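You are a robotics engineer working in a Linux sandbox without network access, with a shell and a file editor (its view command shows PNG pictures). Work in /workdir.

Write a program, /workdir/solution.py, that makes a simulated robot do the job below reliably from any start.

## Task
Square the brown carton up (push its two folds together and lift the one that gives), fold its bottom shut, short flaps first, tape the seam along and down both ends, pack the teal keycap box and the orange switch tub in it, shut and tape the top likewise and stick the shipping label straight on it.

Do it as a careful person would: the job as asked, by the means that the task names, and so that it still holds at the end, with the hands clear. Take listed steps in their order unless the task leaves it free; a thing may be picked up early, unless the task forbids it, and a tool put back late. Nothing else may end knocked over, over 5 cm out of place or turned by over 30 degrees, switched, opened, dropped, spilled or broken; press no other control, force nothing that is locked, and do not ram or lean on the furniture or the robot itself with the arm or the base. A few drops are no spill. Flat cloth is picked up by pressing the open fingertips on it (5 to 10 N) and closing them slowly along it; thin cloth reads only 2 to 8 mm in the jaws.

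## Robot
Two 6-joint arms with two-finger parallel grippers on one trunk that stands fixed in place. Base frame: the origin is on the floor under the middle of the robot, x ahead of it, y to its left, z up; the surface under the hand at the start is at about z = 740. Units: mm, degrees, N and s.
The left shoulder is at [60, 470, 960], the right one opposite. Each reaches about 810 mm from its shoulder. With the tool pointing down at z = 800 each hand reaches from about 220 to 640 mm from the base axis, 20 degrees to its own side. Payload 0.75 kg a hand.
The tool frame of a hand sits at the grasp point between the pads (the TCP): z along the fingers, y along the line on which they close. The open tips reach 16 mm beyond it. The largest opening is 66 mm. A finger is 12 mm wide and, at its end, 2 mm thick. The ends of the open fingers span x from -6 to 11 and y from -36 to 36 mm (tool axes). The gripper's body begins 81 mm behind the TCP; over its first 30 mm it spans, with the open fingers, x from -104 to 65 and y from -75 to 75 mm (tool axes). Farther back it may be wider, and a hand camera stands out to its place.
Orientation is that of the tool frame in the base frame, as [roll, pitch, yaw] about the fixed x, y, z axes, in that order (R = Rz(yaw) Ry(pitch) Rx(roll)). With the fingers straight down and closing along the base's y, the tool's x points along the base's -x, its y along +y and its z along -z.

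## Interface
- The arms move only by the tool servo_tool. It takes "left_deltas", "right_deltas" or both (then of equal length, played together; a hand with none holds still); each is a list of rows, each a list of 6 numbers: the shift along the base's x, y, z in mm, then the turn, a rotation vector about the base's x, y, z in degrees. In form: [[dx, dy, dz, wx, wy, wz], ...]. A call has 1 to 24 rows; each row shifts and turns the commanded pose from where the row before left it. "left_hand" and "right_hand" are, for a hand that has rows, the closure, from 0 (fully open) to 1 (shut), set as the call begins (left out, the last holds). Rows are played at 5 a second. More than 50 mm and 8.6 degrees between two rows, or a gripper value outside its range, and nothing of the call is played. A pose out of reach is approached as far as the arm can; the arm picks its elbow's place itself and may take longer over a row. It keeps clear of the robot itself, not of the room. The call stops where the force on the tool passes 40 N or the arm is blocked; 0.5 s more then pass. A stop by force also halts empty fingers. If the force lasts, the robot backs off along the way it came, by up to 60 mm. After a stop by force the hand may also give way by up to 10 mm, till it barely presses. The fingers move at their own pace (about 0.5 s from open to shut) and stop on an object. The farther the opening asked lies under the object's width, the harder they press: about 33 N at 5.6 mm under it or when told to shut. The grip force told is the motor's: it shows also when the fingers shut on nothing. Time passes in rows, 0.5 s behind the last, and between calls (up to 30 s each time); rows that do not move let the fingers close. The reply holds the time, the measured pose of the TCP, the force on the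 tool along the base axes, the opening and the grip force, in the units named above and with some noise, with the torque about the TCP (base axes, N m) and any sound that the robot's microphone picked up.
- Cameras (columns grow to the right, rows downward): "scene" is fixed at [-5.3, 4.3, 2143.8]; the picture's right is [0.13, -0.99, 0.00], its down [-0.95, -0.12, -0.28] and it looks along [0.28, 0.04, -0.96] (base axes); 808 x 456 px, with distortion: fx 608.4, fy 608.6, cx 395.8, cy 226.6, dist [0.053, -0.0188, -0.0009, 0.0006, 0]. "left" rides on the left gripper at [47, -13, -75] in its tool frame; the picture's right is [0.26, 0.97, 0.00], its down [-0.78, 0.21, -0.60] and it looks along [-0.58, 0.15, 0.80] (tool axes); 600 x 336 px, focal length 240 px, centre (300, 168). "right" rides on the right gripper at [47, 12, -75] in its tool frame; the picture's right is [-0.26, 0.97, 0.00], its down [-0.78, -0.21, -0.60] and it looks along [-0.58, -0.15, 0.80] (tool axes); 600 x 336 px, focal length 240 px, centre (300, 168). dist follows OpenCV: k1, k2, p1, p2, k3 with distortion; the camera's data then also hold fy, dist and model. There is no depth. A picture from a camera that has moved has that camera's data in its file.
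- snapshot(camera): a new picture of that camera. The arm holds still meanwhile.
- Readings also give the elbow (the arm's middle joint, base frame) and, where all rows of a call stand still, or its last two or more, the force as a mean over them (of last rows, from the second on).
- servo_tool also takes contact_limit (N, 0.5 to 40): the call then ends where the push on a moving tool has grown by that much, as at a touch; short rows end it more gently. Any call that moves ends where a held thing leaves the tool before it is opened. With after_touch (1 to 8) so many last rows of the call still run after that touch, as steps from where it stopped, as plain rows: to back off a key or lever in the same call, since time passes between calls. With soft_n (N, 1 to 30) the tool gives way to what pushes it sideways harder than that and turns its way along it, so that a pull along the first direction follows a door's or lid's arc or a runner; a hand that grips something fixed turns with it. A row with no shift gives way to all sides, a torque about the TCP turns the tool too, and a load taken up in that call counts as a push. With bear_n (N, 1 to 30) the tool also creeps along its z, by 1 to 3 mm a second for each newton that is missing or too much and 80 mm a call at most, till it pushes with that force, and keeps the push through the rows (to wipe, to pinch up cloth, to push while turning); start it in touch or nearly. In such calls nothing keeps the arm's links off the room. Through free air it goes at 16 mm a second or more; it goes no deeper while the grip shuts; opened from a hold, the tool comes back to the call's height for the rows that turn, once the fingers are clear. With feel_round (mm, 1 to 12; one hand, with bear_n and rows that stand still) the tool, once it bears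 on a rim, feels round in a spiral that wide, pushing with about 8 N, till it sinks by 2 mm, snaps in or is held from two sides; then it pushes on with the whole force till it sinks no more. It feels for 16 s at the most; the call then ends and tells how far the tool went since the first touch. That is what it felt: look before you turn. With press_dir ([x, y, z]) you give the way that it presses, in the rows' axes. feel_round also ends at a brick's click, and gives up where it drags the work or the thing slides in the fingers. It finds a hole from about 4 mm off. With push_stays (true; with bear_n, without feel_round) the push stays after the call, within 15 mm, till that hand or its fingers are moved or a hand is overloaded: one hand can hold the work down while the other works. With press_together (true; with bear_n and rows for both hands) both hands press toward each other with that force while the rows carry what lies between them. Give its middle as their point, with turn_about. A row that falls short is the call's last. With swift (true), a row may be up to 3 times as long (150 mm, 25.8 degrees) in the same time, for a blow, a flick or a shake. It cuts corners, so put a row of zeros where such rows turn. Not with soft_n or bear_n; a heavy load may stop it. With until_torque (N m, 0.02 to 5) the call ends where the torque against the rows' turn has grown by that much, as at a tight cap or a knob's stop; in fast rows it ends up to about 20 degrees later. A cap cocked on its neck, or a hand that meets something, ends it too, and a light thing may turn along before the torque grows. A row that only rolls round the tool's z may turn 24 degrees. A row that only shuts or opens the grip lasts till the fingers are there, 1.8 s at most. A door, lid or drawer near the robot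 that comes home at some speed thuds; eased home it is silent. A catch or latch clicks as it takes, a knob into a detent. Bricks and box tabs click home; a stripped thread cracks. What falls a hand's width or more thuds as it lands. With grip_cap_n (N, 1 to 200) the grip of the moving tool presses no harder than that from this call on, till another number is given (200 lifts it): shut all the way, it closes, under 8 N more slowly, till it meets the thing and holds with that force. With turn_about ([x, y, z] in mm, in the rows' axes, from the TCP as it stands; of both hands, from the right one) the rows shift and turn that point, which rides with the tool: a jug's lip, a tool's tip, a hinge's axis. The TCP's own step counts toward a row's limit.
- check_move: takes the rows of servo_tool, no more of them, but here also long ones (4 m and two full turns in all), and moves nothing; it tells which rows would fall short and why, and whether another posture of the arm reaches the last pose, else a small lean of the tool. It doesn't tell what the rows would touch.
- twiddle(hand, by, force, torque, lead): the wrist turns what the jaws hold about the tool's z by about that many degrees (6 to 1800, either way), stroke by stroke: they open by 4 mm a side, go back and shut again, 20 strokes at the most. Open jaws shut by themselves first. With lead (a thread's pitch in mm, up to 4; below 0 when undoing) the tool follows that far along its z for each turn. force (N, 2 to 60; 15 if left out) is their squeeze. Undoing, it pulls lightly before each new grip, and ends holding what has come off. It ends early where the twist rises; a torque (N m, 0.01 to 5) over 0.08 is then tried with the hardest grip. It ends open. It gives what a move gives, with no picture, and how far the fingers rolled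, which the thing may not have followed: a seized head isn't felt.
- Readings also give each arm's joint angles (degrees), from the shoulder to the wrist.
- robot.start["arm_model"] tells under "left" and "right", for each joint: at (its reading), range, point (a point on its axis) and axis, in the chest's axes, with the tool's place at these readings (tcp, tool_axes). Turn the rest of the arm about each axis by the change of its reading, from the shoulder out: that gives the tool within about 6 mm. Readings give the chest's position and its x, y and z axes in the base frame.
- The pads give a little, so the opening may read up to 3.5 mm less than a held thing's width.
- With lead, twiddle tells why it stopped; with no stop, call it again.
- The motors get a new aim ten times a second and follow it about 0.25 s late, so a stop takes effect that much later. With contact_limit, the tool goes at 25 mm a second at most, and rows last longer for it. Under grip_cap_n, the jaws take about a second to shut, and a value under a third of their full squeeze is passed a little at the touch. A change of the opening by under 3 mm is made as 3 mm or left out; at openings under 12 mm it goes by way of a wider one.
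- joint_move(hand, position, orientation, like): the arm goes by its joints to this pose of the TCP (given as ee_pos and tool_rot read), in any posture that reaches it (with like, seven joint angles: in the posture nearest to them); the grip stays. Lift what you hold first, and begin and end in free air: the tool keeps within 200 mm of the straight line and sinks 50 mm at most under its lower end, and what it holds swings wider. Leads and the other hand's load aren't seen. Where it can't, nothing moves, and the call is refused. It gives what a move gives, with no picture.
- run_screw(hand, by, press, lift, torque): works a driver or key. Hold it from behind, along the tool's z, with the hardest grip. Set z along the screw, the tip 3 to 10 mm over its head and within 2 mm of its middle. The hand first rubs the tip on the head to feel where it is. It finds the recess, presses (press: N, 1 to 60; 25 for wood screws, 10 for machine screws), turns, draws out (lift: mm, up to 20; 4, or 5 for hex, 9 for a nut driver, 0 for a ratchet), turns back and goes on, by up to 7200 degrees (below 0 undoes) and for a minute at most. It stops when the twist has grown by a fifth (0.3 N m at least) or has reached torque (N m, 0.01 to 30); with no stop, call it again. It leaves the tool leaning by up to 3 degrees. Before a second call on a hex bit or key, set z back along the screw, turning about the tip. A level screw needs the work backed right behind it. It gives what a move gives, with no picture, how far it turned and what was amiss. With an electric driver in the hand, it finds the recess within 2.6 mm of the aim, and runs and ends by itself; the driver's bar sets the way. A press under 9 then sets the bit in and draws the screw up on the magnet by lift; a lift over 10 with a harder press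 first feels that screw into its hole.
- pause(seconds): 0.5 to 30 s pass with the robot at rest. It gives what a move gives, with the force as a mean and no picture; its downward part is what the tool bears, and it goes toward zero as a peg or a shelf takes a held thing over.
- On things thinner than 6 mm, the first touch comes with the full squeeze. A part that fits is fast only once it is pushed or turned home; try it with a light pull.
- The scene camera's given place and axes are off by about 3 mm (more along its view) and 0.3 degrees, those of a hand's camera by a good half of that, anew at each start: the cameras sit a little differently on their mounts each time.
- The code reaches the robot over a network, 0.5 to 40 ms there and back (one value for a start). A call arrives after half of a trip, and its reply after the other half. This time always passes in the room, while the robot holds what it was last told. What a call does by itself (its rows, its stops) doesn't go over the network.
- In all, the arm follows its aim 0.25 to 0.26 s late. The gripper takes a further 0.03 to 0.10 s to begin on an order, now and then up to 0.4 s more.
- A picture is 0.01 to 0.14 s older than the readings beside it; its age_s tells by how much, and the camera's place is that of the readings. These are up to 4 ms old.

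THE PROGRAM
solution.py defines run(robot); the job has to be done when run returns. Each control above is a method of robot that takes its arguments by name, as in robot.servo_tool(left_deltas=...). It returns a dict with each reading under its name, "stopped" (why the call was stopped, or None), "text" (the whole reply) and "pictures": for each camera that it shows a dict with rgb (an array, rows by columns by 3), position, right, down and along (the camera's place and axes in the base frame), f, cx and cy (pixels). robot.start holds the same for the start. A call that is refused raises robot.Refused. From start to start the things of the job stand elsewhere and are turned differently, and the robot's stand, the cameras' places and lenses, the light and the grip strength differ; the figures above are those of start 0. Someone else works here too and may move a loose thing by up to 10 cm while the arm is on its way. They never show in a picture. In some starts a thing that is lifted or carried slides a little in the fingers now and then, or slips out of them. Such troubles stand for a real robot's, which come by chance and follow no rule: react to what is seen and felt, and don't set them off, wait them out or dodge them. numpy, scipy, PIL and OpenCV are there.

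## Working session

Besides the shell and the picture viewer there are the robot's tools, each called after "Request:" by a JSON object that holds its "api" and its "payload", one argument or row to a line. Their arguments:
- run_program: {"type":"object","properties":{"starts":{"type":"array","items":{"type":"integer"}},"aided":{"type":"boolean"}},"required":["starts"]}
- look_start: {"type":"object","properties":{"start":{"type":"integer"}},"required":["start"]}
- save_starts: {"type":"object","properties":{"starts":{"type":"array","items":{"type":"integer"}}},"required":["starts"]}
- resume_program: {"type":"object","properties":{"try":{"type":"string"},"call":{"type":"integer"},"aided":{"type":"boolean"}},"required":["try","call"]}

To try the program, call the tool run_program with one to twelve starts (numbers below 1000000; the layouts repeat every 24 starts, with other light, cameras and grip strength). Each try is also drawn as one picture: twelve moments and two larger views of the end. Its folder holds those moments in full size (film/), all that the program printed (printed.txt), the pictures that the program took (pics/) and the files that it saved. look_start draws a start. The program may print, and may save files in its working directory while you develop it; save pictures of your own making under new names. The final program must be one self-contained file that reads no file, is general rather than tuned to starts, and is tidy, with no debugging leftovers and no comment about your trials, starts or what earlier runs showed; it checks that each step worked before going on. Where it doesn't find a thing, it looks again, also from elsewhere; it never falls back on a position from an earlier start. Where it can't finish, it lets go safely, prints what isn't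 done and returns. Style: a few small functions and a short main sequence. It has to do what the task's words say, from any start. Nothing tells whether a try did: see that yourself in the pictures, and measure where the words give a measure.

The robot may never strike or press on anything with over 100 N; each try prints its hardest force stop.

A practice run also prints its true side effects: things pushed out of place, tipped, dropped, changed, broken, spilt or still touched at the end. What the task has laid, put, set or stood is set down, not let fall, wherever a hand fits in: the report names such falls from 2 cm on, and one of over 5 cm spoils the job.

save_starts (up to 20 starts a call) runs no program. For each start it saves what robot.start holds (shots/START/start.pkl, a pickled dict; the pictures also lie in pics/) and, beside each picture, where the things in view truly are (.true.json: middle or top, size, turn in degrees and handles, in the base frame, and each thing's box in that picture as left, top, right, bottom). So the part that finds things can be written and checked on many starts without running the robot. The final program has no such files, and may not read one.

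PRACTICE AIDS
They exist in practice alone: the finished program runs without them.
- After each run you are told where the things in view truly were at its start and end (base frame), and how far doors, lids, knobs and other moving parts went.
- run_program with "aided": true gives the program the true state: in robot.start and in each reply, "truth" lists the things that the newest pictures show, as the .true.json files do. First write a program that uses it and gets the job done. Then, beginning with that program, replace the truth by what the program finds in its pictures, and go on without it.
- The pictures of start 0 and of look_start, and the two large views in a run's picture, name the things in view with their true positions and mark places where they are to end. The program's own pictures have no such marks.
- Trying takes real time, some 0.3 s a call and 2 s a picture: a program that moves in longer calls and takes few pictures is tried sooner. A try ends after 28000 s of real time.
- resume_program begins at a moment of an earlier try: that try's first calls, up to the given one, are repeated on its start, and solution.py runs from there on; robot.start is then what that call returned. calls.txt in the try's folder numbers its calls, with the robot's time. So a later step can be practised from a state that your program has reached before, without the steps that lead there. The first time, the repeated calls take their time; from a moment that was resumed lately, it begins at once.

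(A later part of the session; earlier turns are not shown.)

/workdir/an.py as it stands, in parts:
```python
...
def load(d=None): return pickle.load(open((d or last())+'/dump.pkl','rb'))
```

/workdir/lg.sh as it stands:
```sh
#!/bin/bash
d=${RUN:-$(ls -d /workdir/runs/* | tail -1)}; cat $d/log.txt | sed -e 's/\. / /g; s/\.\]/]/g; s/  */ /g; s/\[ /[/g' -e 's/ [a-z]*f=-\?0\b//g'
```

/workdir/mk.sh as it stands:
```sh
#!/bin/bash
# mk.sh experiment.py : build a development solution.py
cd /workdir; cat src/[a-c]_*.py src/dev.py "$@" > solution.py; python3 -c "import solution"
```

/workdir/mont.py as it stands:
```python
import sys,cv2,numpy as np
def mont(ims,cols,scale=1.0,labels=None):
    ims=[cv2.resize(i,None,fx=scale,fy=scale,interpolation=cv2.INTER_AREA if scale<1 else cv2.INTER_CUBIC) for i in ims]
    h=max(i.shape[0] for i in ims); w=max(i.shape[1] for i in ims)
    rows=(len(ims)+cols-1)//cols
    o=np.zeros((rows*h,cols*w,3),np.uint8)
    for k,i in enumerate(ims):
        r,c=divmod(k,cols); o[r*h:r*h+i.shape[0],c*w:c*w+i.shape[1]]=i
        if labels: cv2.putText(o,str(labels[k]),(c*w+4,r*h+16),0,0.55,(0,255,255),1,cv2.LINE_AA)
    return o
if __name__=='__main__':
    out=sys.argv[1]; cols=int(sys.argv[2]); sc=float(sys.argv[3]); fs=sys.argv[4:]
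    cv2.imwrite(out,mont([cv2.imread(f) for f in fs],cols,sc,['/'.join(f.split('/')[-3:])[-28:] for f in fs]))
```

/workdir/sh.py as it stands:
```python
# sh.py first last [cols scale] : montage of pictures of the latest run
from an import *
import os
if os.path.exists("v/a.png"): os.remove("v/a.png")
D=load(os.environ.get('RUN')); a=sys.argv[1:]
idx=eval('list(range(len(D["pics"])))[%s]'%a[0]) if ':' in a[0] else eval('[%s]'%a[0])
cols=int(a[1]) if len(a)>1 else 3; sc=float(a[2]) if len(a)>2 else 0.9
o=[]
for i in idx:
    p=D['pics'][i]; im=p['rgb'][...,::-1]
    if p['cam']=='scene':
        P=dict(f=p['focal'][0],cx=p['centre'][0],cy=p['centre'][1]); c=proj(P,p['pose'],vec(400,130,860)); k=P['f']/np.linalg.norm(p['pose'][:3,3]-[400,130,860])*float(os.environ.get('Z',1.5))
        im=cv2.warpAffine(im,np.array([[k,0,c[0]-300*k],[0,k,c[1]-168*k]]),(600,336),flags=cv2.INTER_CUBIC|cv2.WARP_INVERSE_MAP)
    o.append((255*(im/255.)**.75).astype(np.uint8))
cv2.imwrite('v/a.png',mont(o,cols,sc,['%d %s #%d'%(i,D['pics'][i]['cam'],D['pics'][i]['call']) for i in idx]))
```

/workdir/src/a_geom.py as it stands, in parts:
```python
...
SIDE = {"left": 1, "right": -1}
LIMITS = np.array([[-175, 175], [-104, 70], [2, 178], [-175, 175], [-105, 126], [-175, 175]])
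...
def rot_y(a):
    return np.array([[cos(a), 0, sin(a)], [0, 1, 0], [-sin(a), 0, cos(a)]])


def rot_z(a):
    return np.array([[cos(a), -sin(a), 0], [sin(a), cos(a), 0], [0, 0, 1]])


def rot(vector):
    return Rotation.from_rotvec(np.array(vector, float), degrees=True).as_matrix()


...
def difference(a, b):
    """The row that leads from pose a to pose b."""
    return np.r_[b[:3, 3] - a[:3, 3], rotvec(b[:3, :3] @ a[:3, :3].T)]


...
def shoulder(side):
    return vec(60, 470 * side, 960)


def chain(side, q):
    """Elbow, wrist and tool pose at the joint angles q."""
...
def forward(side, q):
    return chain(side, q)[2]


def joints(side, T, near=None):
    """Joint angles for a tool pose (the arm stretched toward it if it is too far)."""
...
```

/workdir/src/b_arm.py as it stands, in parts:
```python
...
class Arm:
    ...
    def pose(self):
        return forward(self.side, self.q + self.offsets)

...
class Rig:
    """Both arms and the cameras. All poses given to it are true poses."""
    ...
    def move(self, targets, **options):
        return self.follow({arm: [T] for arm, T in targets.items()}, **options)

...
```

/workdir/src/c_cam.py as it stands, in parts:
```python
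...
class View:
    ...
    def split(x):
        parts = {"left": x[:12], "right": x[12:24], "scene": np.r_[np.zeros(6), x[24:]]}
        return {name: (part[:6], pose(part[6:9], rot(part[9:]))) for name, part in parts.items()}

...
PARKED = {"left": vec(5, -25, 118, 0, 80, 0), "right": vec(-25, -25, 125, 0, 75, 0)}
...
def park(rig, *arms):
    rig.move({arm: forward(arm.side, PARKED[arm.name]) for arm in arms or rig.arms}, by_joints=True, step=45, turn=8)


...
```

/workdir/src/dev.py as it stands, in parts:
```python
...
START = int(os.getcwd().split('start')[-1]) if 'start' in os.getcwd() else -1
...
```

Request:
{"api": "run_program", "payload": {
  "starts": [9],
  "aided": true
}}

```text
start 9: the program ran to its end; ended at 56 s after 51 calls; force stops 1, the hardest at 40 N; side effects: none; picture: runs/009_start9/film.png
truly, at the start (base frame, mm): teal keycap box middle [364.0, -174.0, 756.0], turned 49.0 degrees; brown carton inside top [472.0, 248.0, 818.0], turned -95.0 degrees; orange switch tub middle [513.0, -202.0, 771.0], turned -179.0 degrees; shipping label middle [604.0, -105.0, 815.0], turned -90.0 degrees; brown carton right bottom flap middle [417.0, 72.0, 744.0], turned to -0.0 degrees (shut 90.0, open 0.0); brown carton back bottom flap middle [415.0, 103.0, 751.0], turned to 0.0 degrees (shut 90.0, open 0.0); brown carton front bottom flap middle [428.0, 252.0, 742.0], turned to 0.0 degrees (shut 90.0, open 0.0); brown carton left bottom flap middle [434.0, 282.0, 748.0], turned to 0.0 degrees (shut 90.0, open 0.0); brown carton back wall middle [499.0, 96.0, 751.0], turned to 178.0 degrees (shut 90.0, open 0.0); label feeder middle [637.0, -105.0, 777.0], turned -90.0 degrees; brown carton left wall middle [514.0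, 275.0, 748.0], turned to 2.0 degrees (shut 90.0, open 0.0); brown carton back top flap middle [583.0, 89.0, 751.0], turned to 0.0 degrees (shut 90.0, open 0.0); brown carton front top flap middle [595.0, 238.0, 742.0], turned to 0.0 degrees (shut 90.0, open 0.0); brown carton left top flap middle [593.0, 269.0, 748.0], turned to 0.0 degrees (shut 90.0, open 0.0)
truly, at the end (base frame, mm): brown carton middle [415.0, 191.0, 742.0], turned -91.0 degrees; teal keycap box middle [359.0, -166.0, 756.0], turned 52.0 degrees; brown carton inside top [375.0, 191.0, 818.0], turned -91.0 degrees; orange switch tub middle [513.0, -202.0, 771.0], turned -179.0 degrees; shipping label middle [604.0, -105.0, 815.0], turned -90.0 degrees; brown carton left wall middle [415.0, 221.0, 748.0], turned to 2.0 degrees (shut 90.0, open 0.0); brown carton back wall middle [412.0, 41.0, 751.0], turned to 178.0 degrees (shut 90.0, open 0.0); brown carton left top flap middle [495.0, 219.0, 748.0], turned to 0.0 degrees (shut 90.0, open 0.0); brown carton left bottom flap middle [335.0, 222.0, 748.0], turned to 0.0 degrees (shut 90.0, open 0.0); brown carton back top flap middle [496.0, 39.0, 751.0], turned to 0.0 degrees (shut 90.0, open 0.0); brown carton back bottom flap middle [329.0, 42.0, 751.0], turned to 0.0 degrees (shut 90.0, open 0.0); brown carton front top flap middle [499.0, 189.0, 742.0], turned to 0.1 degrees (shut 90.0, open 0.0); brown carton front bottom flap middle [331.0, 192.0, 742.0], turned to 0.1 degrees (shut 90.0, open 0.0); blue tape gun middle [482.0, 489.0, 769.0], turned 12.0 degrees; label feeder middle [637.0, -105.0, 777.0], turned -90.0 degrees
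truly, parts that move: brown carton right bottom flap turns from 90 (shut) to 0 (open) degrees: -0 at the start, -0 to -0 on the way, -0 at the end; brown carton back bottom flap turns from 90 (shut) to 0 (open) degrees: 0 at the start, 0 to 0 on the way, 0 at the end; brown carton front bottom flap turns from 90 (shut) to 0 (open) degrees: 0 at the start, 0 to 0.1 on the way, 0.1 at the end; brown carton left bottom flap turns from 90 (shut) to 0 (open) degrees: 0 at the start, 0 to 0 on the way, 0 at the end; brown carton back wall turns from 90 (shut) to 0 (open) degrees: 178 at the start, 178 to 178 on the way, 178 at the end; brown carton left wall turns from 90 (shut) to 0 (open) degrees: 2 at the start, 2 to 2 on the way, 2 at the end; brown carton back top flap turns from 90 (shut) to 0 (open) degrees: 0 at the start, 0 to 0 on the way, 0 at the end; brown carton front top flap turns from 90 (shut) to 0 (open) degrees: 0 at the start, 0 to 0.1 on the way, 0.1 at the end
```

```bash
cd /workdir; ./lg.sh | cut -c1-220; python3 sh.py 1: 4 0.7
```

```text
cal [([-2.3, 0.02, -0.79, 6.62, 1.66, 2.23], array([1.5, -0.9, -1.1])), ([0.22, 0.19, 0.1, -1.03, -0.65, 5.19], array([0.6, 2 , 1.9]))]
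#1 t3.6 n15 l p[311 447 1048] e[0.8 -1.3 4.8 -0.9 0.4 -0.2] F[4.6 -1.6 3.5] w65.9 | r p[280 -570 1014] e[2.7 1.4 7.8 1 -0.3 0.3] F[5.1 -1.6 1.8] w65.9 | I[472 248 818] y-95 lw=2 
#2 snap 0 scene I[472 248 818] y-95 lw=2 
#3 t7.6 n17 l p[503 174 827] e[-5.2 4.2 -1.2 -0.1 0.7 -0.3] F[-8.6 7.6 1.2] w65.9 | I[472 248 818] y-95 bw=178 lw=2 
#4 t8.7 n2 l p[507 171 779] e[-1.1 1.4 2.8 -0.8 -0.1 0 ] F[1.8 -1.3 1.9] w65.9 | I[472 248 818] y-95 bw=178 lw=2 
#5 t9.4 n1 l p[505 174 772] e[-3.2 4.8 -4.1 0.4 0.8 -0 ] F[-8.6 7.4 2.5] w65.9 | I[472 248 818] y-95 bw=178 lw=2 
#6 t10.2 n1 l p[507 170 774] e[-1.1 0.5 -1.7 0.1 0.2 -0 ] F[-7.7 6.2 2.7] w65.9 | I[472 248 818] y-95 bw=178 lw=2 
#7 t10.9 n1 l p[508 169 776] e[0.5 -0.6 -0.2 -0.1 0 -0 ] F[-9.8 7.2 1.6] w65.9 | I[472 248 818] y-95 bw=178 lw=2 
#8 t12.3 n4 l p[510 168 771] e[2 -1.5 11.5 -0.8 -0.8 0.1] F[3.3 -2.8 12.5] w65.9 | I[472 248 818] y-95 bw=178 lw=2 
#9 t14.4 n8 l p[429 114 770] e[16.2 9.3 11.4 -1 -1.6 0.4] F[9.1 -2.4 10.4] w65.9 | I[385 192 818] y-91 bw=178 lw=2 
#10 t15.6 n3 l p[407 110 832] e[-5.2 5 -16.1 0.8 1.3 -0.3] F[-0.9 1.2 -2.4] w65.9 | I[375 191 818] y-90 bw=178 lw=2 
#11 t18.5 n12 l p[312 447 1046] e[1.4 -1.3 2.8 -1.1 0.1 -0.2] F[4.5 -1.9 2.3] w65.9 | r p[278 -570 1012] e[0.9 1.7 6.5 1.1 -0.2 0.2] F[2.4 -0.8 1.1] w65.9 | I[375 191 818] y-90 lw=2 
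#12 snap 1 scene I[375 191 818] y-90 lw=2 
[6.6 30.3 118.7 51.4 39.5 53.6] [35.8 41.3 106.8 99.4 29.1 -60 ] [50.2 43.4 76.8 73.6 25.1 -17.6]
#13 t23.1 n20 l p[414 326 851] e[-0.6 1.8 4.6 0.7 -0.7 0 ] F[1 -0.5 2.6] w65.9 | r p[412 -101 843] e[-3.5 -5.6 1.8 0.4 0.8 -0.4] F[-5.9 -4 2.8] w0.0 | I[375 191 818] y-90 lw=2 bw=178 
#14 t24.2 n3 l p[415 325 775] e[0.2 1.6 6.3 0.9 -0.6 0.7] F[2.2 -0.1 2.6] w65.9 | r p[414 -98 773] e[-1.3 -3.1 9.4 1.1 0.2 -0.4] F[-3.7 -4.8 9 ] w0.0 | I[375 191 818] y-90 lw=2 bw=178 
#15 t25.1 n1 l p[409 323 766] e[-5.7 -0.6 -3.1 0 0.6 -0.2] F[-3.3 -0.3 3.2] w65.9 | r p[420 -91 771] e[5.2 3.8 7.6 1.2 -0.7 -0.6] F[-3.3 -2.5 11.7] w0.0 | I[375 191 818] y-90 lw=2 bw=178 
#16 t25.9 n1 l p[413 322 768] e[-1.7 -1.6 -0.9 -0.2 0.1 -0.7] F[-5.9 0.4 2.8] w65.9 | r p[420 -92 771] e[5.1 3.7 7.3 1 -0.8 -0.3] F[-1.3 -1.1 17.3] w0.0 | I[375 191 818] y-90 lw=2 bw=178 
#17 t26.6 n1 l p[414 323 768] e[-0.6 -0.3 -1.4 -0 0.2 -0.2] F[-4.5 0.7 1.3] w65.9 | r p[419 -92 771] e[4.3 3.4 7.1 0.7 -0.6 -0.2] F[0.6 -0.5 21.3] w0.0 | I[375 191 818] y-90 lw=2 bw=178 
#18 t27.5 n1 l p[416 324 768] e[0.7 0.5 -1.3 -0 0 0.4] F[0 -0.8 -0.6] w65.9 | r p[419 -92 771] e[4.1 3.4 7.2 0.7 -0.8 0.1] F[5.4 3.9 22.4] w0.0 | I[375 191 818] y-90 lw=2 bw=178 
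#19 t28.2 n1 l p[415 320 764] e[-0.4 1.2 5.3 0.7 -0.6 0.3] F[1.9 0.2 2.5] w65.9 | r p[421 -90 771] e[6.3 0.1 17.1 2 -0.9 -1.1] F[3.9 1.4 9.2] w0.0 | I[375 191 818] y-90 lw=2 bw=178 
#20 t29.0 n1 l p[411 319 757] e[-3.9 0.4 -0.9 0.3 0.3 0.4] F[-5.2 1.6 9 ] w65.9 | r p[422 -89 770] e[6.9 1.2 16.3 1.8 -1.1 -0.6] F[-3.2 -6.4 22.8] w0.0 | I[375 191 818] y-90 lw=2 bw=178 
#21 t29.9 n1 l p[412 318 758] e[-3.2 -0.3 -0.8 -0 0.4 0.2] F[-9.2 1.6 8.5] w65.9 | r p[423 -88 770] e[8 2.6 15.6 1.5 -0.8 -0.6] F[-8.3 -10.7 33.5] w0.0 | I[375 191 818] y-90 lw=2 bw=178 
#22 t30.8 n1 l p[415 318 758] e[0 0 0 0 0 0] F[4.2 -1.3 0.8] w65.9 | r p[423 -84 772] e[0 0 0 0 0 0] F[0.7 0.5 0.3] w0.0 | STOP stopped in row 1 (right hand): the force on the tool passed its limit at 40 N (the reading I
#23 snap 2 left C[415 191 742] y-90 t0 I[375 191 818] y-90 lw=2 bw=178 
#24 snap 3 right C[415 191 742] y-90 t0 I[375 191 818] y-90 rw=2 lw=2 bw=178 
#25 t31.7 n1 l p[413 312 758] e[-2.1 2.6 -0.3 0.2 0.3 -0.1] F[1.5 1 1.2] w65.9 | C[415 191 742] y-90 t0 I[375 191 818] y-90 lw=2 rw=2 bw=178 
#26 t32.5 n1 l p[415 311 759] e[-0.5 1.2 0.3 -0.3 0.1 0.5] F[-1.6 2.2 5.7] w65.9 | C[415 191 742] y-90 t0 I[375 191 818] y-90 lw=2 rw=2 bw=178 
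#27 t33.2 n1 l p[414 311 758] e[-1.1 1 -0.1 -0 0.1 0.1] F[-5.3 3 2.2] w65.9 | C[415 191 742] y-90 t0 I[375 191 818] y-90 lw=2 rw=2 bw=178 
#28 t33.9 n1 l p[413 308 758] e[-1.8 -1.6 -0.1 0 -0.1 -0.2] F[-4.3 1.8 2 ] w65.9 | C[415 191 742] y-90 t0 I[375 191 818] y-90 lw=2 rw=2 bw=178 
#29 t34.7 n1 l p[415 308 759] e[0.4 -1.3 0.5 0.2 -0.2 -0.4] F[-6.1 2.7 2.7] w65.9 | C[415 191 742] y-90 t0 I[375 191 818] y-90 lw=2 rw=2 bw=178 
#30 t36.4 n6 r p[430 -72 765] e[14.8 -9.1 11 0.9 -0.7 -1.7] F[-2.3 -7.3 12.1] w0.0 | C[414 191 742] y-90 t0 I[375 191 819] y-90 rw=2 lw=2 bw=178 
#31 snap 4 right C[414 191 742] y-90 t0 I[375 191 819] y-90 rw=2 lw=2 bw=178 
#32 snap 5 scene C[414 191 742] y-90 t0 I[375 191 819] y-90 rw=2 lw=2 bw=178 
#33 t37.4 n2 r p[425 -70 764] e[10.2 -8.8 -1.6 -0.4 0.1 -1.5] F[2.8 -1.8 2.1] w0.0 | C[415 191 743] y-91 t1 I[375 190 820] y-91 rw=2 lw=2 bw=178 
#34 t38.4 n2 r p[417 -65 764] e[1.7 -7.6 -12.9 -1.3 1.1 -0.5] F[2.6 0.4 -5 ] w0.0 | C[415 191 743] y-91 t1 I[375 190 820] y-91 rw=2 lw=2 bw=178 
#35 snap 6 scene C[415 191 743] y-91 t1 I[375 190 820] y-91 rw=2 lw=2 bw=178 
#36 snap 7 right C[415 191 743] y-91 t1 I[375 190 820] y-91 rw=2 lw=2 bw=178 
#37 t39.6 n3 r p[414 -56 782] e[-0.9 -8.2 -16.1 -1.4 1.4 -0.3] F[-0.7 -0.6 -6.4] w0.0 | C[415 191 742] y-91 t0 I[375 191 818] y-91 rw=2 lw=2 bw=178 
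#38 t40.7 n3 r p[413 -45 800] e[-1.6 -8.3 -17.2 -1.5 1.3 -0.5] F[0.1 -1.8 -5.8] w0.0 | C[415 191 742] y-91 t0 I[375 191 818] y-91 rw=2 lw=2 bw=178 
#39 t42.1 n4 r p[415 -22 825] e[-0.3 -7.7 -17 -1.5 1.5 -0.5] F[0 -0.4 -4.5] w0.0 | C[415 191 742] y-91 t0 I[375 191 818] y-91 rw=2 lw=2 bw=178 
#40 snap 8 scene C[415 191 742] y-91 t0 I[375 191 818] y-91 rw=2 lw=2 bw=178 
#41 snap 9 right C[415 191 742] y-91 t0 I[375 191 818] y-91 rw=2 lw=2 bw=178 
#42 t43.5 n4 r p[416 4 848] e[0.9 -6.7 -13.4 -1.1 1.1 -0.5] F[-2.4 -2.1 -1 ] w0.0 | C[415 191 742] y-91 t0 I[375 191 818] y-91 lw=2 bw=178 rw=2 
#43 t44.8 n4 r p[417 35 869] e[1.8 -5.8 -4.3 -0.6 0.7 -0.5] F[-3.6 -5.7 2.8] w0.0 | C[415 191 742] y-91 t0 I[375 191 818] y-91 lw=2 bw=178 rw=2 
#44 t46.0 n3 r p[418 57 871] e[2.5 -5.2 -5.5 -0.8 0.5 -0.3] F[-6.2 -7.2 2.6] w0.0 | C[415 191 742] y-91 t0 I[375 191 818] y-91 lw=2 bw=178 rw=2 
#45 t47.1 n3 r p[418 78 871] e[3.4 -6.1 -6 -0.6 0.5 -0.5] F[-4.9 -7 3.7] w0.0 | C[415 191 742] y-91 t0 I[375 191 818] y-91 lw=2 bw=178 rw=2 
#46 snap 10 scene C[415 191 742] y-91 t0 I[375 191 818] y-91 lw=2 bw=178 rw=2 
#47 snap 11 right C[415 191 742] y-91 t0 I[375 191 818] y-91 lw=2 bw=178 
#48 t48.5 n4 r p[416 44 860] e[0.8 -0 -17 -1.2 1 -0 ] F[7.1 6.4 -3.7] w0.0 | C[415 191 742] y-91 t0 I[375 191 818] y-91 lw=2 bw=178 
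#49 t50.0 n0 C[415 191 742] y-91 t0 I[375 191 818] y-91 lw=2 bw=178 
#50 t55.6 n0 C[415 191 742] y-91 t0 I[375 191 818] y-91 lw=2 bw=178 
#51 snap 12 scene C[415 191 742] y-91 t0 I[375 191 818] y-91 lw=2 bw=178 
```

View /workdir/v/a.png

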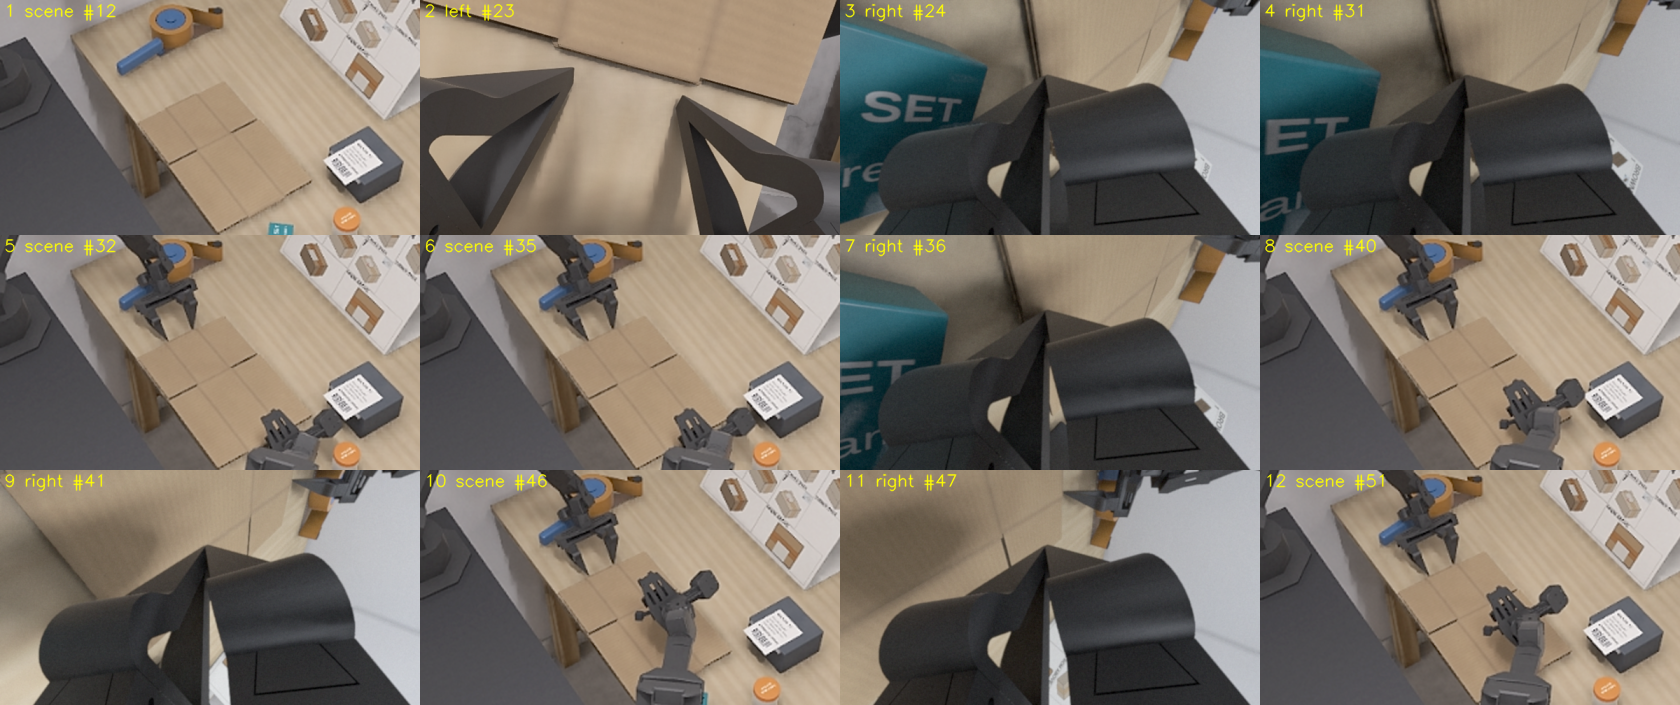

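```bash
cd /workdir; python3 - <<'E'
from an import *
np.set_printoptions(precision=2)
D=load('runs/007_start9')['trace']; prev={}
for t in D[:40]:
    for h in t['rows']:
        s=SIDE[h]; qc=joints(s,t['cmd'][h]); qm=joints(s,t['read'][h])
        if h in prev: print(h[0],np.sign(qc-prev[h]).astype(int),qm-qc,qc.round(), t['rep'][h+'_ft_force'])
        prev[h]=qc
    if not t['rows']: print('   wait',[ (joints(SIDE[h],t['read'][h])-joints(SIDE[h],t['cmd'][h])) for h in SIDE]) if t is D[2] or t is D[4] else 0
E
```

```text
l [ 1  1  1  1 -1 -1] [-0.66  0.48 -1.67 -1.19  2.38  1.56] [  13.  -18.  130.   55.   62. -121.] [2.9, 1.1, 3.1]
   wait [array([-0.65,  0.53, -1.57, -1.13,  2.22,  1.5 ]), array([-0.44,  0.08, -1.44,  1.07,  1.57, -0.79])]
l [-1  1 -1  1 -1  1] [-0.1  -0.    0.25 -0.62  1.59  0.3 ] [ -3.  10. 121.  64.  57. -99.] [-6.4, -0.5, 1.1]
   wait [array([-0.1 ,  0.02,  0.27, -0.51,  1.44,  0.34]), array([-0.44,  0.05, -1.37,  1.07,  1.54, -0.79])]
l [ 1  1 -1 -1  1  1] [-0.56  0.66 -0.41  1.38  1.56 -0.5 ] [ 33.  46.  42.   0. 106. -60.] [-12.9, 8.1, -3.2]
l [ 1 -1  1  1 -1  1] [-0.18  1.86 -0.96  1.26  1.99 -1.16] [ 50.  45.  50.   6.  57. -43.] [10.7, -13.3, 0.7]
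l [-1 -1  1  1 -1  1] [-0.48  0.81  0.06  1.54  0.94 -2.06] [ 36.   6. 121.  54.  29. -42.] [6.2, -5.1, -2.0]
l [-1  1 -1 -1  1  1] [-0.48  0.13  0.51  0.97  0.18 -0.27] [ 10.  11. 100.  48.  77. -34.] [-7.5, 1.1, -0.8]
l [ 1  1 -1 -1 -1  1] [-0.43 -0.17  1.17  1.86 -0.33 -1.73] [ 70.  13.  91. -29.  58.  25.] [-0.8, 2.4, -1.8]
l [-1  1 -1  1  1  1] [ 0.14 -0.75  2.28 -0.13 -0.96 -0.48] [ 65.  46.  42. -10.  84.  46.] [-6.1, 13.6, -3.0]
l [-1  1  1  1 -1  1] [ 0.32 -0.72  1.19 -1.28 -0.98  0.12] [44. 50. 45. 44. 69. 69.] [0.8, -0.8, 2.1]
l [-1 -1  1 -1  1 -1] [-0.53  0.87 -1.81  1.37  1.15 -0.63] [  5. -25. 118.  -0.  80.   0.] [4.3, -0.9, 2.9]
r [ 1  1  1  1 -1 -1] [-1.2  -0.23 -1.85 -2.26  3.36  2.35] [   7.  -22.  146.   60.   45. -129.] [0.1, -1.8, 4.1]
r [ 1  1 -1 -1  1  1] [-0.4   0.74 -1.09  0.44  2.58  0.78] [  20.   38.   68.   36.   87. -111.] [-9.9, -4.5, -0.1]
r [ 1 -1  1 -1 -1  1] [-0.78  1.55 -2.59  2.68  2.81 -2.65] [ 66.   5.  97. -23.  67. -53.] [3.6, 7.0, 1.8]
r [-1  1 -1  1  1  1] [-0.72  0.47 -1.    1.38  2.18 -1.39] [ 41.  37.  58. -11.  86. -52.] [-9.6, -8.3, -2.7]
r [-1 -1  1  1 -1  1] [-0.14  0.25 -0.38  0.47  0.83 -0.02] [  6.   1. 116.  43.  70. -16.] [7.7, 1.2, 0.1]
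r [ 1  1 -1 -1 -1  1] [-0.34 -0.92  1.01  1.41  0.02 -1.64] [ 59.  10. 109. -22.  31.  52.] [-2.7, -5.8, 0.0]
r [-1  1 -1  1  1 -1] [ 0.16 -0.74  1.47 -0.09 -0.71  0.65] [40. 36. 47. 23. 92. 36.] [-10.3, -8.5, -4.1]
r [-1 -1  1  1 -1  1] [ 0.43  0.42 -0.07 -0.85 -0.72  0.89] [10.  8. 99. 53. 66. 37.] [7.7, 1.0, 0.3]
r [ 1  1  1  1 -1  1] [ 0.55 -1.26 -0.56 -4.81 -0.61  5.04] [ 39.  17. 106.  69.  28.  54.] [0.7, 1.0, 1.2]
r [-1 -1  1 -1  1 -1] [-0.03 -0.15 -1.17  1.46  1.33 -0.57] [-25. -25. 125.  -0.  75.  -0.] [5.6, -1.4, 2.7]
l [ 1 -1  1 -1 -1 -1] [-0.81  0.31 -1.51  1.13  1.27 -0.47] [  7. -25. 119.  -7.  78.  -2.] [3.1, -0.4, 3.5]
r [-1 -1 -1  1  1 -1] [-0.25 -0.27 -0.68  1.    1.34 -0.33] [-25. -25. 125.   1.  76.  -5.] [1.0, 0.9, -1.7]
```

```bash
cd /workdir; cat > fr.py <<'E'
from an import *
np.set_printoptions(precision=2)
def grav(s,q):
    e,w,T=chain(s,q); p0=shoulder(s); R=T[:3,:3]
    R0=rot_z(-s*q[0]); R2=R0@rot_y(q[1]+q[2]); R3=R2@rot_z(-s*q[3])
    ax=[[0,0,-s],R0[:,1],R0[:,1],-s*R2[:,2],R3[:,1],-s*R[:,2]]; pt=[p0,p0,e,w,w,w]
    ms=[(0.8,(p0+e)/2,1),(0.75,(e+w)/2,2),(0.9,w+R[:,2]*100,5)]
    return np.array([sum(np.cross(c-pt[j],[0,0,-9.81e-3*m])@ax[j] for m,c,k in ms if k>=j) for j in range(6)])
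D=load('runs/007_start9')['trace']
for h in SIDE:
    s=SIDE[h]; C=[];M=[]
    for t in D[:40]:
        if h in t['rows']: C.append(t['cmd'][h]); M.append(joints(s,t['read'][h]))
    C=C[:-1];M=np.array(M[:-1]); Q=np.array([joints(s,c) for c in C]); S=np.sign(np.diff(Q,axis=0)); G=np.array([grav(s,q) for q in Q[1:]])
    big=np.abs(np.diff(Q,axis=0))>2.5
    def f(x):
        q=np.array([joints(s,pose(c[:3,3]+x[:3],c[:3,:3]@rot(x[3:6]))) for c in C[1:]])
        return ((q-x[6:12]*S+x[12:18]*G-M[1:])*big)
    x=least_squares(lambda x:np.r_[f(x).ravel(),x[12:]*.05],np.zeros(18)).x
    print(h,'off',x[:6],'play',x[6:12],'sag',x[12:]); print(f(x))
st=pickle.load(open('shots/9/start.pkl','rb')); print(st['left_tool_rot'],st['right_tool_rot'],st['left_ee_pos'],st['right_ee_pos'])
E
python3 fr.py
```

```text
left off [-0.56  0.8   7.21  0.89 -0.76 -0.2 ] play [0.13 0.72 0.66 0.31 0.02 0.47] sag [-0.    0.19  0.04  0.7   1.62  0.  ]
[[-0.07 -0.58 -0.2   0.11 -0.12 -0.17]
 [-0.35 -0.15  0.04 -0.07 -0.3  -0.22]
 [-0.01  0.57 -0.62 -0.02  0.01  0.13]
 [-0.38  0.   -0.09 -0.07 -0.24 -0.23]
 [ 0.12 -0.07 -0.32 -0.59  0.03  0.  ]
 [ 0.13 -0.43  0.34 -0.1   0.12 -0.08]
 [-0.   -0.   -0.19 -0.35  0.31  0.32]
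 [-0.03  0.05  0.41 -0.   -0.21  0.21]
 [-0.01  0.09  0.08  0.13 -0.03 -0.15]
 [-0.33 -0.38  0.5  -0.02 -0.27  0.17]]
right off [ 0.84  1.12 11.08 -1.06 -1.11 -0.08] play [0.19 0.76 0.82 0.29 0.33 0.3 ] sag [0.   0.13 0.24 0.56 0.69 0.  ]
[[ 0.27 -0.59 -0.13  0.01  0.18  0.01]
 [ 0.08  0.25 -0.23  0.18  0.23  0.07]
 [-0.18 -0.07  0.16 -0.06 -0.07 -0.12]
 [ 0.38  0.16 -0.15 -0.03  0.06 -0.  ]
 [ 0.03 -0.16  0.08 -0.09 -0.07  0.12]
 [-0.03 -0.35  0.69 -0.47  0.21  0.38]
 [-0.01  0.25 -0.31 -0.17  0.19  0.08]
 [ 0.12 -0.21 -0.21 -0.21  0.26  0.  ]
 [-0.01  0.01  0.09  0.15 -0.38 -0.44]
 [-0.39  0.16 -0.01 -0.01 -0.37 -0.08]]
[179.0, -0.8, 179.8] [-178.9, -0.9, -179.7] [314.1, 162.3, 1066.7] [339.5, -94.4, 1029.4]
```

```bash
cd /workdir; cat > ex/fric.py <<'E'
def main(robot):
    rig=Rig(robot); L,R=rig.arms; rng=np.random.default_rng(START)
    park(rig); Q={a:PARKED[a.name].copy() for a in rig.arms}
    for n in range(130):
        for a in rig.arms:
            while True:
                q=Q[a]+rng.choice([-1,1],6)*rng.uniform(3,1+np.array([12,18,22,25,18,25]),6)
                T=forward(a.side,q); p=T[:3,3]
                if (q<LIMITS[:,0]+15).any() or (q>LIMITS[:,1]-12).any() or q[4]<22 or abs(q[3])>110 or q[2]<28: continue
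                if not(900<p[2]<1200 and 280<p[0]<(560 if a is L else 650) and (120<p[1]<480 if a is L else -650<p[1]<-120)): continue
                if T[2,2]>0.2: continue
                break
            Q[a]=q
        if rig.move({a:forward(a.side,Q[a]) for a in rig.arms},by_joints=True,step=25,turn=5): break
E
./mk.sh ex/fric.py
```

```text
(no output)
```

Request:
{"api": "run_program", "payload": {
  "starts": [9,20]
}}

```text
start 9: the program ran to its end; ended at 184 s after 79 calls; force stops 0; side effects: none; picture: runs/010_start9/film.png
truly, at the start (base frame, mm): teal keycap box middle [364.0, -174.0, 756.0], turned 49.0 degrees; brown carton inside top [472.0, 248.0, 818.0], turned -95.0 degrees; orange switch tub middle [513.0, -202.0, 771.0], turned -179.0 degrees; shipping label middle [604.0, -105.0, 815.0], turned -90.0 degrees; brown carton right bottom flap middle [417.0, 72.0, 744.0], turned to -0.0 degrees (shut 90.0, open 0.0); brown carton back bottom flap middle [415.0, 103.0, 751.0], turned to 0.0 degrees (shut 90.0, open 0.0); brown carton front bottom flap middle [428.0, 252.0, 742.0], turned to 0.0 degrees (shut 90.0, open 0.0); brown carton left bottom flap middle [434.0, 282.0, 748.0], turned to 0.0 degrees (shut 90.0, open 0.0); brown carton back wall middle [499.0, 96.0, 751.0], turned to 178.0 degrees (shut 90.0, open 0.0); label feeder middle [637.0, -105.0, 777.0], turned -90.0 degrees; brown carton left wall middle [514.0, 275.0, 748.0], turned to 2.0 degrees (shut 90.0, open 0.0); brown carton back top flap middle [583.0, 89.0, 751.0], turned to 0.0 degrees (shut 90.0, open 0.0); brown carton front top flap middle [595.0, 238.0, 742.0], turned to 0.0 degrees (shut 90.0, open 0.0); brown carton left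 top flap middle [593.0, 269.0, 748.0], turned to 0.0 degrees (shut 90.0, open 0.0)
truly, at the end (base frame, mm): teal keycap box middle [364.0, -174.0, 756.0], turned 49.0 degrees; brown carton inside top [472.0, 248.0, 818.0], turned -95.0 degrees; orange switch tub middle [513.0, -202.0, 771.0], turned -179.0 degrees; shipping label middle [604.0, -105.0, 815.0], turned -90.0 degrees; sticker roll middle [416.0, -500.0, 752.0], turned 90.0 degrees
truly, parts that move: brown carton right bottom flap turns from 90 (shut) to 0 (open) degrees: -0 at the start, -0 to -0 on the way, -0 at the end; brown carton back bottom flap turns from 90 (shut) to 0 (open) degrees: 0 at the start, 0 to 0 on the way, 0 at the end; brown carton front bottom flap turns from 90 (shut) to 0 (open) degrees: 0 at the start, 0 to 0 on the way, 0 at the end; brown carton left bottom flap turns from 90 (shut) to 0 (open) degrees: 0 at the start, 0 to 0 on the way, 0 at the end; brown carton back wall turns from 90 (shut) to 0 (open) degrees: 178 at the start, 178 to 178 on the way, 178 at the end; brown carton left wall turns from 90 (shut) to 0 (open) degrees: 2 at the start, 2 to 2 on the way, 2 at the end; brown carton back top flap turns from 90 (shut) to 0 (open) degrees: 0 at the start, 0 to 0 on the way, 0 at the end; brown carton front top flap turns from 90 (shut) to 0 (open) degrees: 0 at the start, 0 to 0 on the way, 0 at the end

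start 20: the program ran to its end; ended at 303 s after 115 calls; force stops 1, the hardest at 41 N; side effects: shirt is still touched; picture: runs/010_start20/film.png
truly, at the start (base frame, mm): teal keycap box middle [423.0, -168.0, 756.0], turned 127.0 degrees; brown carton inside top [456.0, 270.0, 818.0], turned -90.0 degrees; orange switch tub middle [459.0, -53.0, 771.0], turned -77.0 degrees; shipping label middle [604.0, -105.0, 815.0], turned -90.0 degrees; brown carton left bottom flap middle [416.0, 300.0, 748.0], turned to 0.0 degrees (shut 90.0, open 0.0); brown carton front bottom flap middle [412.0, 270.0, 742.0], turned to 0.0 degrees (shut 90.0, open 0.0); brown carton left wall middle [496.0, 300.0, 748.0], turned to 2.0 degrees (shut 90.0, open 0.0); brown carton back bottom flap middle [412.0, 120.0, 751.0], turned to 0.0 degrees (shut 90.0, open 0.0); brown carton back wall middle [496.0, 120.0, 751.0], turned to 178.0 degrees (shut 90.0, open 0.0); brown carton left top flap middle [576.0, 300.0, 748.0], turned to 0.0 degrees (shut 90.0, open 0.0); brown carton front top flap middle [580.0, 270.0, 742.0], turned to 0.0 degrees (shut 90.0, open 0.0); blue tape gun middle [480.0, 489.0, 769.0], turned 10.0 degrees; brown carton back top flap middle [580.0, 120.0, 751.0], turned to 0.0 degrees (shut 90.0, open 0.0)
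truly, at the end (base frame, mm): teal keycap box middle [423.0, -168.0, 756.0], turned 127.0 degrees; brown carton inside top [456.0, 270.0, 818.0], turned -90.0 degrees; orange switch tub middle [459.0, -53.0, 771.0], turned -77.0 degrees; shipping label middle [604.0, -105.0, 815.0], turned -90.0 degrees; badge tub middle [396.0, -1005.0, 760.0], turned -90.0 degrees; blue tape gun middle [480.0, 489.0, 769.0], turned 10.0 degrees; folded teal t-shirt middle [451.0, -1178.0, 771.0], turned -89.0 degrees; folded teal t-shirt middle [459.0, -1173.0, 750.0], turned -91.0 degrees; brown carton left bottom flap middle [416.0, 300.0, 748.0], turned to 0.0 degrees (shut 90.0, open 0.0); brown carton left wall middle [496.0, 300.0, 748.0], turned to 2.0 degrees (shut 90.0, open 0.0); brown carton front bottom flap middle [412.0, 270.0, 742.0], turned to 0.0 degrees (shut 90.0, open 0.0); teal t-shirt middle [589.0, -786.0, 743.0], its own corners (two of the hem, then the upper outer ends) [[295.0, -690.0, 742.0], [379.0, -982.0, 742.0], [755.0, -1020.0, 742.0], [643.0, -496.0, 742.0]], the middle of its top edge [809.0, -735.0, 742.0], 98% lying open; brown carton left top flap middle [576.0, 300.0, 748.0], turned to 0.0 degrees (shut 90.0, open 0.0); brown carton front top flap middle [580.0, 270.0, 742.0], turned to 0.0 degrees (shut 90.0, open 0.0); brown carton back bottom flap middle [412.0, 120.0, 751.0], turned to 0.0 degrees (shut 90.0, open 0.0); brown carton back wall middle [496.0, 120.0, 751.0], turned to 178.0 degrees (shut 90.0, open 0.0)
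truly, parts that move: brown carton left bottom flap turns from 90 (shut) to 0 (open) degrees: 0 at the start, 0 to 0 on the way, 0 at the end; brown carton front bottom flap turns from 90 (shut) to 0 (open) degrees: 0 at the start, 0 to 0 on the way, 0 at the end; brown carton left wall turns from 90 (shut) to 0 (open) degrees: 2 at the start, 2 to 2 on the way, 2 at the end; brown carton back bottom flap turns from 90 (shut) to 0 (open) degrees: 0 at the start, 0 to 0 on the way, 0 at the end; brown carton back wall turns from 90 (shut) to 0 (open) degrees: 178 at the start, 178 to 178 on the way, 178 at the end; brown carton left top flap turns from 90 (shut) to 0 (open) degrees: 0 at the start, 0 to 0 on the way, 0 at the end; brown carton front top flap turns from 90 (shut) to 0 (open) degrees: 0 at the start, 0 to 0 on the way, 0 at the end; brown carton back top flap turns from 90 (shut) to 0 (open) degrees: 0 at the start, 0 to 0 on the way, 0 at the end
```

```bash
cd /workdir; python3 - <<'E'
from an import *
for r in ('runs/010_start9','runs/010_start20'):
    D=load(r)['trace']
    for t in D[-4:]:
        for h in SIDE:
            print(h[0],len(t['rows'][h]),joints(SIDE[h],t['cmd'][h]),np.delete(t['rep'][h+'_joint angles'],2),t['read'][h][:3,3],end=' ')
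        print(t['rep']['stopped'])
E
tail -1 runs/010_start9/log.txt | cut -c150-
```

```text
l 7 [  5.1 -20.  125.9  98.5  48.  113.6] [ -8.5   3.3  86.6  92.3  62.2 138.5] [ 550.9  364.7 1263.9] r 7 [ 41.3  -7.  148.  -93.4  90.8 -46.8] [ 48.1  17.8 130.1 -78.3 106.8 -40.2] [ 362.4 -413.7 1001.6] None
l 8 [ -1.3 -30.9 143.5  82.1  40.5 102.1] [-16.   -5.7 105.2  77.1  61.9 118.9] [ 503.1  418.6 1160.4] r 8 [ 31.6 -18.2 154.3 -76.5  78.9 -27.3] [ 41.1   5.3 138.8 -58.8  90.4 -20.4] [ 306.5 -481.7  950.7] None
l 7 [-10.  -39.5 140.4 106.1  58.   86.1] [-19.9  -8.2 100.7 103.8  70.9 105.3] [ 482.7  428.2 1294.1] r 7 [ 25.  -21.4 136.8 -92.1  89.5 -43.4] [ 34.7  -1.3 125.  -76.7 108.4 -34.8] [ 350.6 -492.9 1093.1] None
l 5 [-21.4   2.3  84.3  97.6  77.6 103.3] [-21.4   2.3  84.3  97.6  77.7 103.2] [ 514.4  440.4 1303.5] r 5 [ 39.7   0.1 136.3 -71.7 109.9 -35.4] [ 39.7   0.1 136.3 -71.7 110.  -35.4] [ 310.5 -493.7 1051.3] stopped in row 5 (left hand): the arm was blocked; the commanded pose is now the measured one
l 24 [  42.4  -11.1  130.2  -88.2   68.  -141.5] [  42.9    0.2  124.1  -78.3   70.  -127.4] [ 436.6  371.1 1020.5] r 24 [-46.8  -1.1 150.3  15.6   8.5 -58.4] [-44.7  50.9  96.1 -72.5  72.   18.2] [ 230.4 -894.1  768.2] None
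l 24 [  38.6   -5.9  120.3  -94.4   71.  -143.3] [  39.9    4.4  114.1  -83.7   74.4 -129.6] [ 476.3  371.1 1067.2] r 24 [ -43.6    1.8  156.4  112.2   63.4 -162. ] [-40.6   8.6 131.8 -55.7  16.8   8.6] [ 326.8 -761.2  848.8] None
l 1 [  38.4   -5.7  119.9  -94.6   71.1 -143.4] [  39.9    4.6  113.8  -84.1   74.9 -129.6] [ 477.6  371.2 1069.3] r 1 [ -43.4    1.9  156.6  108.7   66.4 -158.8] [-41.5   5.5 133.6 -37.7  15.4 -11.8] [ 322.8 -745.2  853.6] None
l 24 [  41.3   -0.2  123.2  -78.9   82.2 -133.4] [  41.3   -0.3  123.2  -78.9   82.2 -133.3] [ 422.6  410.1 1050.1] r 24 [-43.2  51.3  97.4 -88.   72.6  29.6] [-43.2  51.4  97.3 -87.9  72.6  29.5] [ 259.2 -918.8  789.9] stopped in row 23 (right hand): the force on the tool passed its limit at 41 N (the readings are from after the stop); the commanded pose is now the measured one
|  STOP stopped in row 5 (left hand): the arm was blocked; the commanded pose is now the measured  ['the left forearm leant on something, up to 15 N'] 
```

```bash
cd /workdir; python3 - <<'E'
from an import *
for r in ('runs/010_start9','runs/010_start20'):
    D=load(r)['trace']
    for h in SIDE:
        E=[difference(t['cmd'][h],t['read'][h]) for t in D]; prev=0; n=0
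        for k,(t,e) in enumerate(zip(D,E)):
            if k and np.linalg.norm(e[:3]-E[k-1][:3])>22 and n<2:
                n+=1; print(r[-2:],h,k,e,len(t['rows'][h]),round(t['t']-D[k-1]['t'],1),'from',joints(SIDE[h],D[k-1]['cmd'][h]),'to',joints(SIDE[h],t['cmd'][h]),np.delete(t['rep'][h+'_joint angles'],2),[l for l in t['rep']['text'].split('\n') if not l.startswith(('left_','right_','chest','t:'))and 'allow' not in l])
    print([int(np.linalg.norm(difference(t['cmd']['left'],t['read']['left'])[:3])) for t in D[:70]])
E
```

```text
t9 left 62 [  1.5  42.1 -58.9 -27.   20.3  20.2] 24 4.0 from [ 13.4  14.9 100.8   2.1  22.2  84. ] to [  16.7   12.9   96.9  126.7    9.  -153. ] [ 15.2  14.7  99.4 -23.6   0.6  33.5] ["left hand out of reach, approached as far as the arm can: row 17 (row 17: the arm can't take that pose from this posture; short by 5.0 mm and 4.0 degrees)"]
t9 left 63 [  99.3  145.8  -62.  -104.8   84.1   78.4] 24 1.0 from [  16.7   12.9   96.9  126.7    9.  -153. ] to [ 20.   11.   93.   71.4  40.3 150. ] [ 15.4  14.6  99.1 -23.3   0.9  32.6] ["left hand out of reach, approached as far as the arm can: row 1 (row 1: the arm can't take that pose from this posture; short by 5.0 mm and 4.0 degrees)"]
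t9 right 63 [  5.8  66.4 -15.1  11.    7.9   4.3] 24 1.0 from [ 40.  -36.  125.9 -28.8  44.6  34.5] to [ 36.5 -42.1 128.6 -36.4  47.4  30.4] [ 39.9 -34.  124.1 -24.5  43.5  32.8] ["left hand out of reach, approached as far as the arm can: row 1 (row 1: the arm can't take that pose from this posture; short by 5.0 mm and 4.0 degrees)"]
t9 right 78 [0. 0. 0. 0. 0. 0.] 5 1.6 from [ 25.  -21.4 136.8 -92.1  89.5 -43.4] to [ 39.7   0.1 136.3 -71.7 109.9 -35.4] [ 39.7   0.1 136.3 -71.7 110.  -35.4] ['the left forearm leant on something, up to 15 N', 'stops so far: 1', 'stopped in row 5 (left hand): the arm was blocked; the commanded pose is now the measured one']
[4, 4, 6, 4, 4, 4, 6, 5, 6, 6, 4, 6, 8, 5, 6, 5, 7, 9, 4, 4, 3, 11, 4, 2, 7, 4, 12, 4, 3, 16, 11, 7, 3, 6, 2, 8, 4, 4, 4, 4, 4, 7, 5, 3, 2, 7, 7, 9, 6, 0, 8, 2, 6, 4, 3, 4, 3, 7, 3, 4, 7, 17, 72, 187, 145, 175, 173, 175, 174, 173]
20 left 23 [ -3.5 -32.4 -13.6  -1.4   4.6  -3.6] 8 2.3 from [-27.1  23.5 118.9  59.2  88.6  46.8] to [-31.5  15.4 112.6  69.9 105.8  28.7] [-26.5  16.6 115.   70.6 104.6  30.3] ['the left forearm leant on something, up to 30 N']
20 left 24 [-2.  -0.   2.7 -0.1  0.9  1.5] 11 2.7 from [-31.5  15.4 112.6  69.9 105.8  28.7] to [-23.3  20.2 109.5  51.4  89.2  18.7] [-23.7  19.3 110.4  51.9  88.9  19.9] ['the left forearm leant on something, up to 30 N']
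20 right 87 [  -9.9 -134.8  -51.5  -26.9   28.   -29.3] 21 1.1 from [-28.5   9.7 126.    8.2   4.3 -32.3] to [ -32.3    8.1  135.7  108.2   53.7 -131.4] [-28.3   8.9 126.4  25.5   1.5 -47.2] ["right hand out of reach, approached as far as the arm can: row 3 (row 3: the arm can't take that pose from this posture; short by 5.0 mm and 2.0 degrees)"]
20 right 94 [ -37.  -201.9  -38.8  -51.3  -12.1  -34.2] 24 4.5 from [ -43.7  -38.4  139.2   64.4   28.  -144.3] to [ -51.4  -25.1  150.    51.    39.  -151.4] [ -57.6   17.5  152.6 -175.4   68.6   71.8] ['right hand out of reach, approached as far as the arm can: row 20 (row 20: joint 4 at its end (1 is at the shoulder); short by 11.0 mm and 4.0 degrees)']
[4, 3, 3, 4, 6, 4, 5, 4, 3, 7, 2, 5, 4, 5, 3, 6, 5, 7, 4, 7, 7, 1, 6, 35, 3, 2, 3, 8, 6, 4, 3, 5, 1, 3, 2, 4, 5, 2, 4, 15, 5, 5, 13, 3, 4, 6, 5, 2, 6, 5, 5, 5, 9, 5, 3, 6, 3, 5, 4, 5, 2, 9, 2, 6, 12, 6, 12, 5, 9, 3]
```

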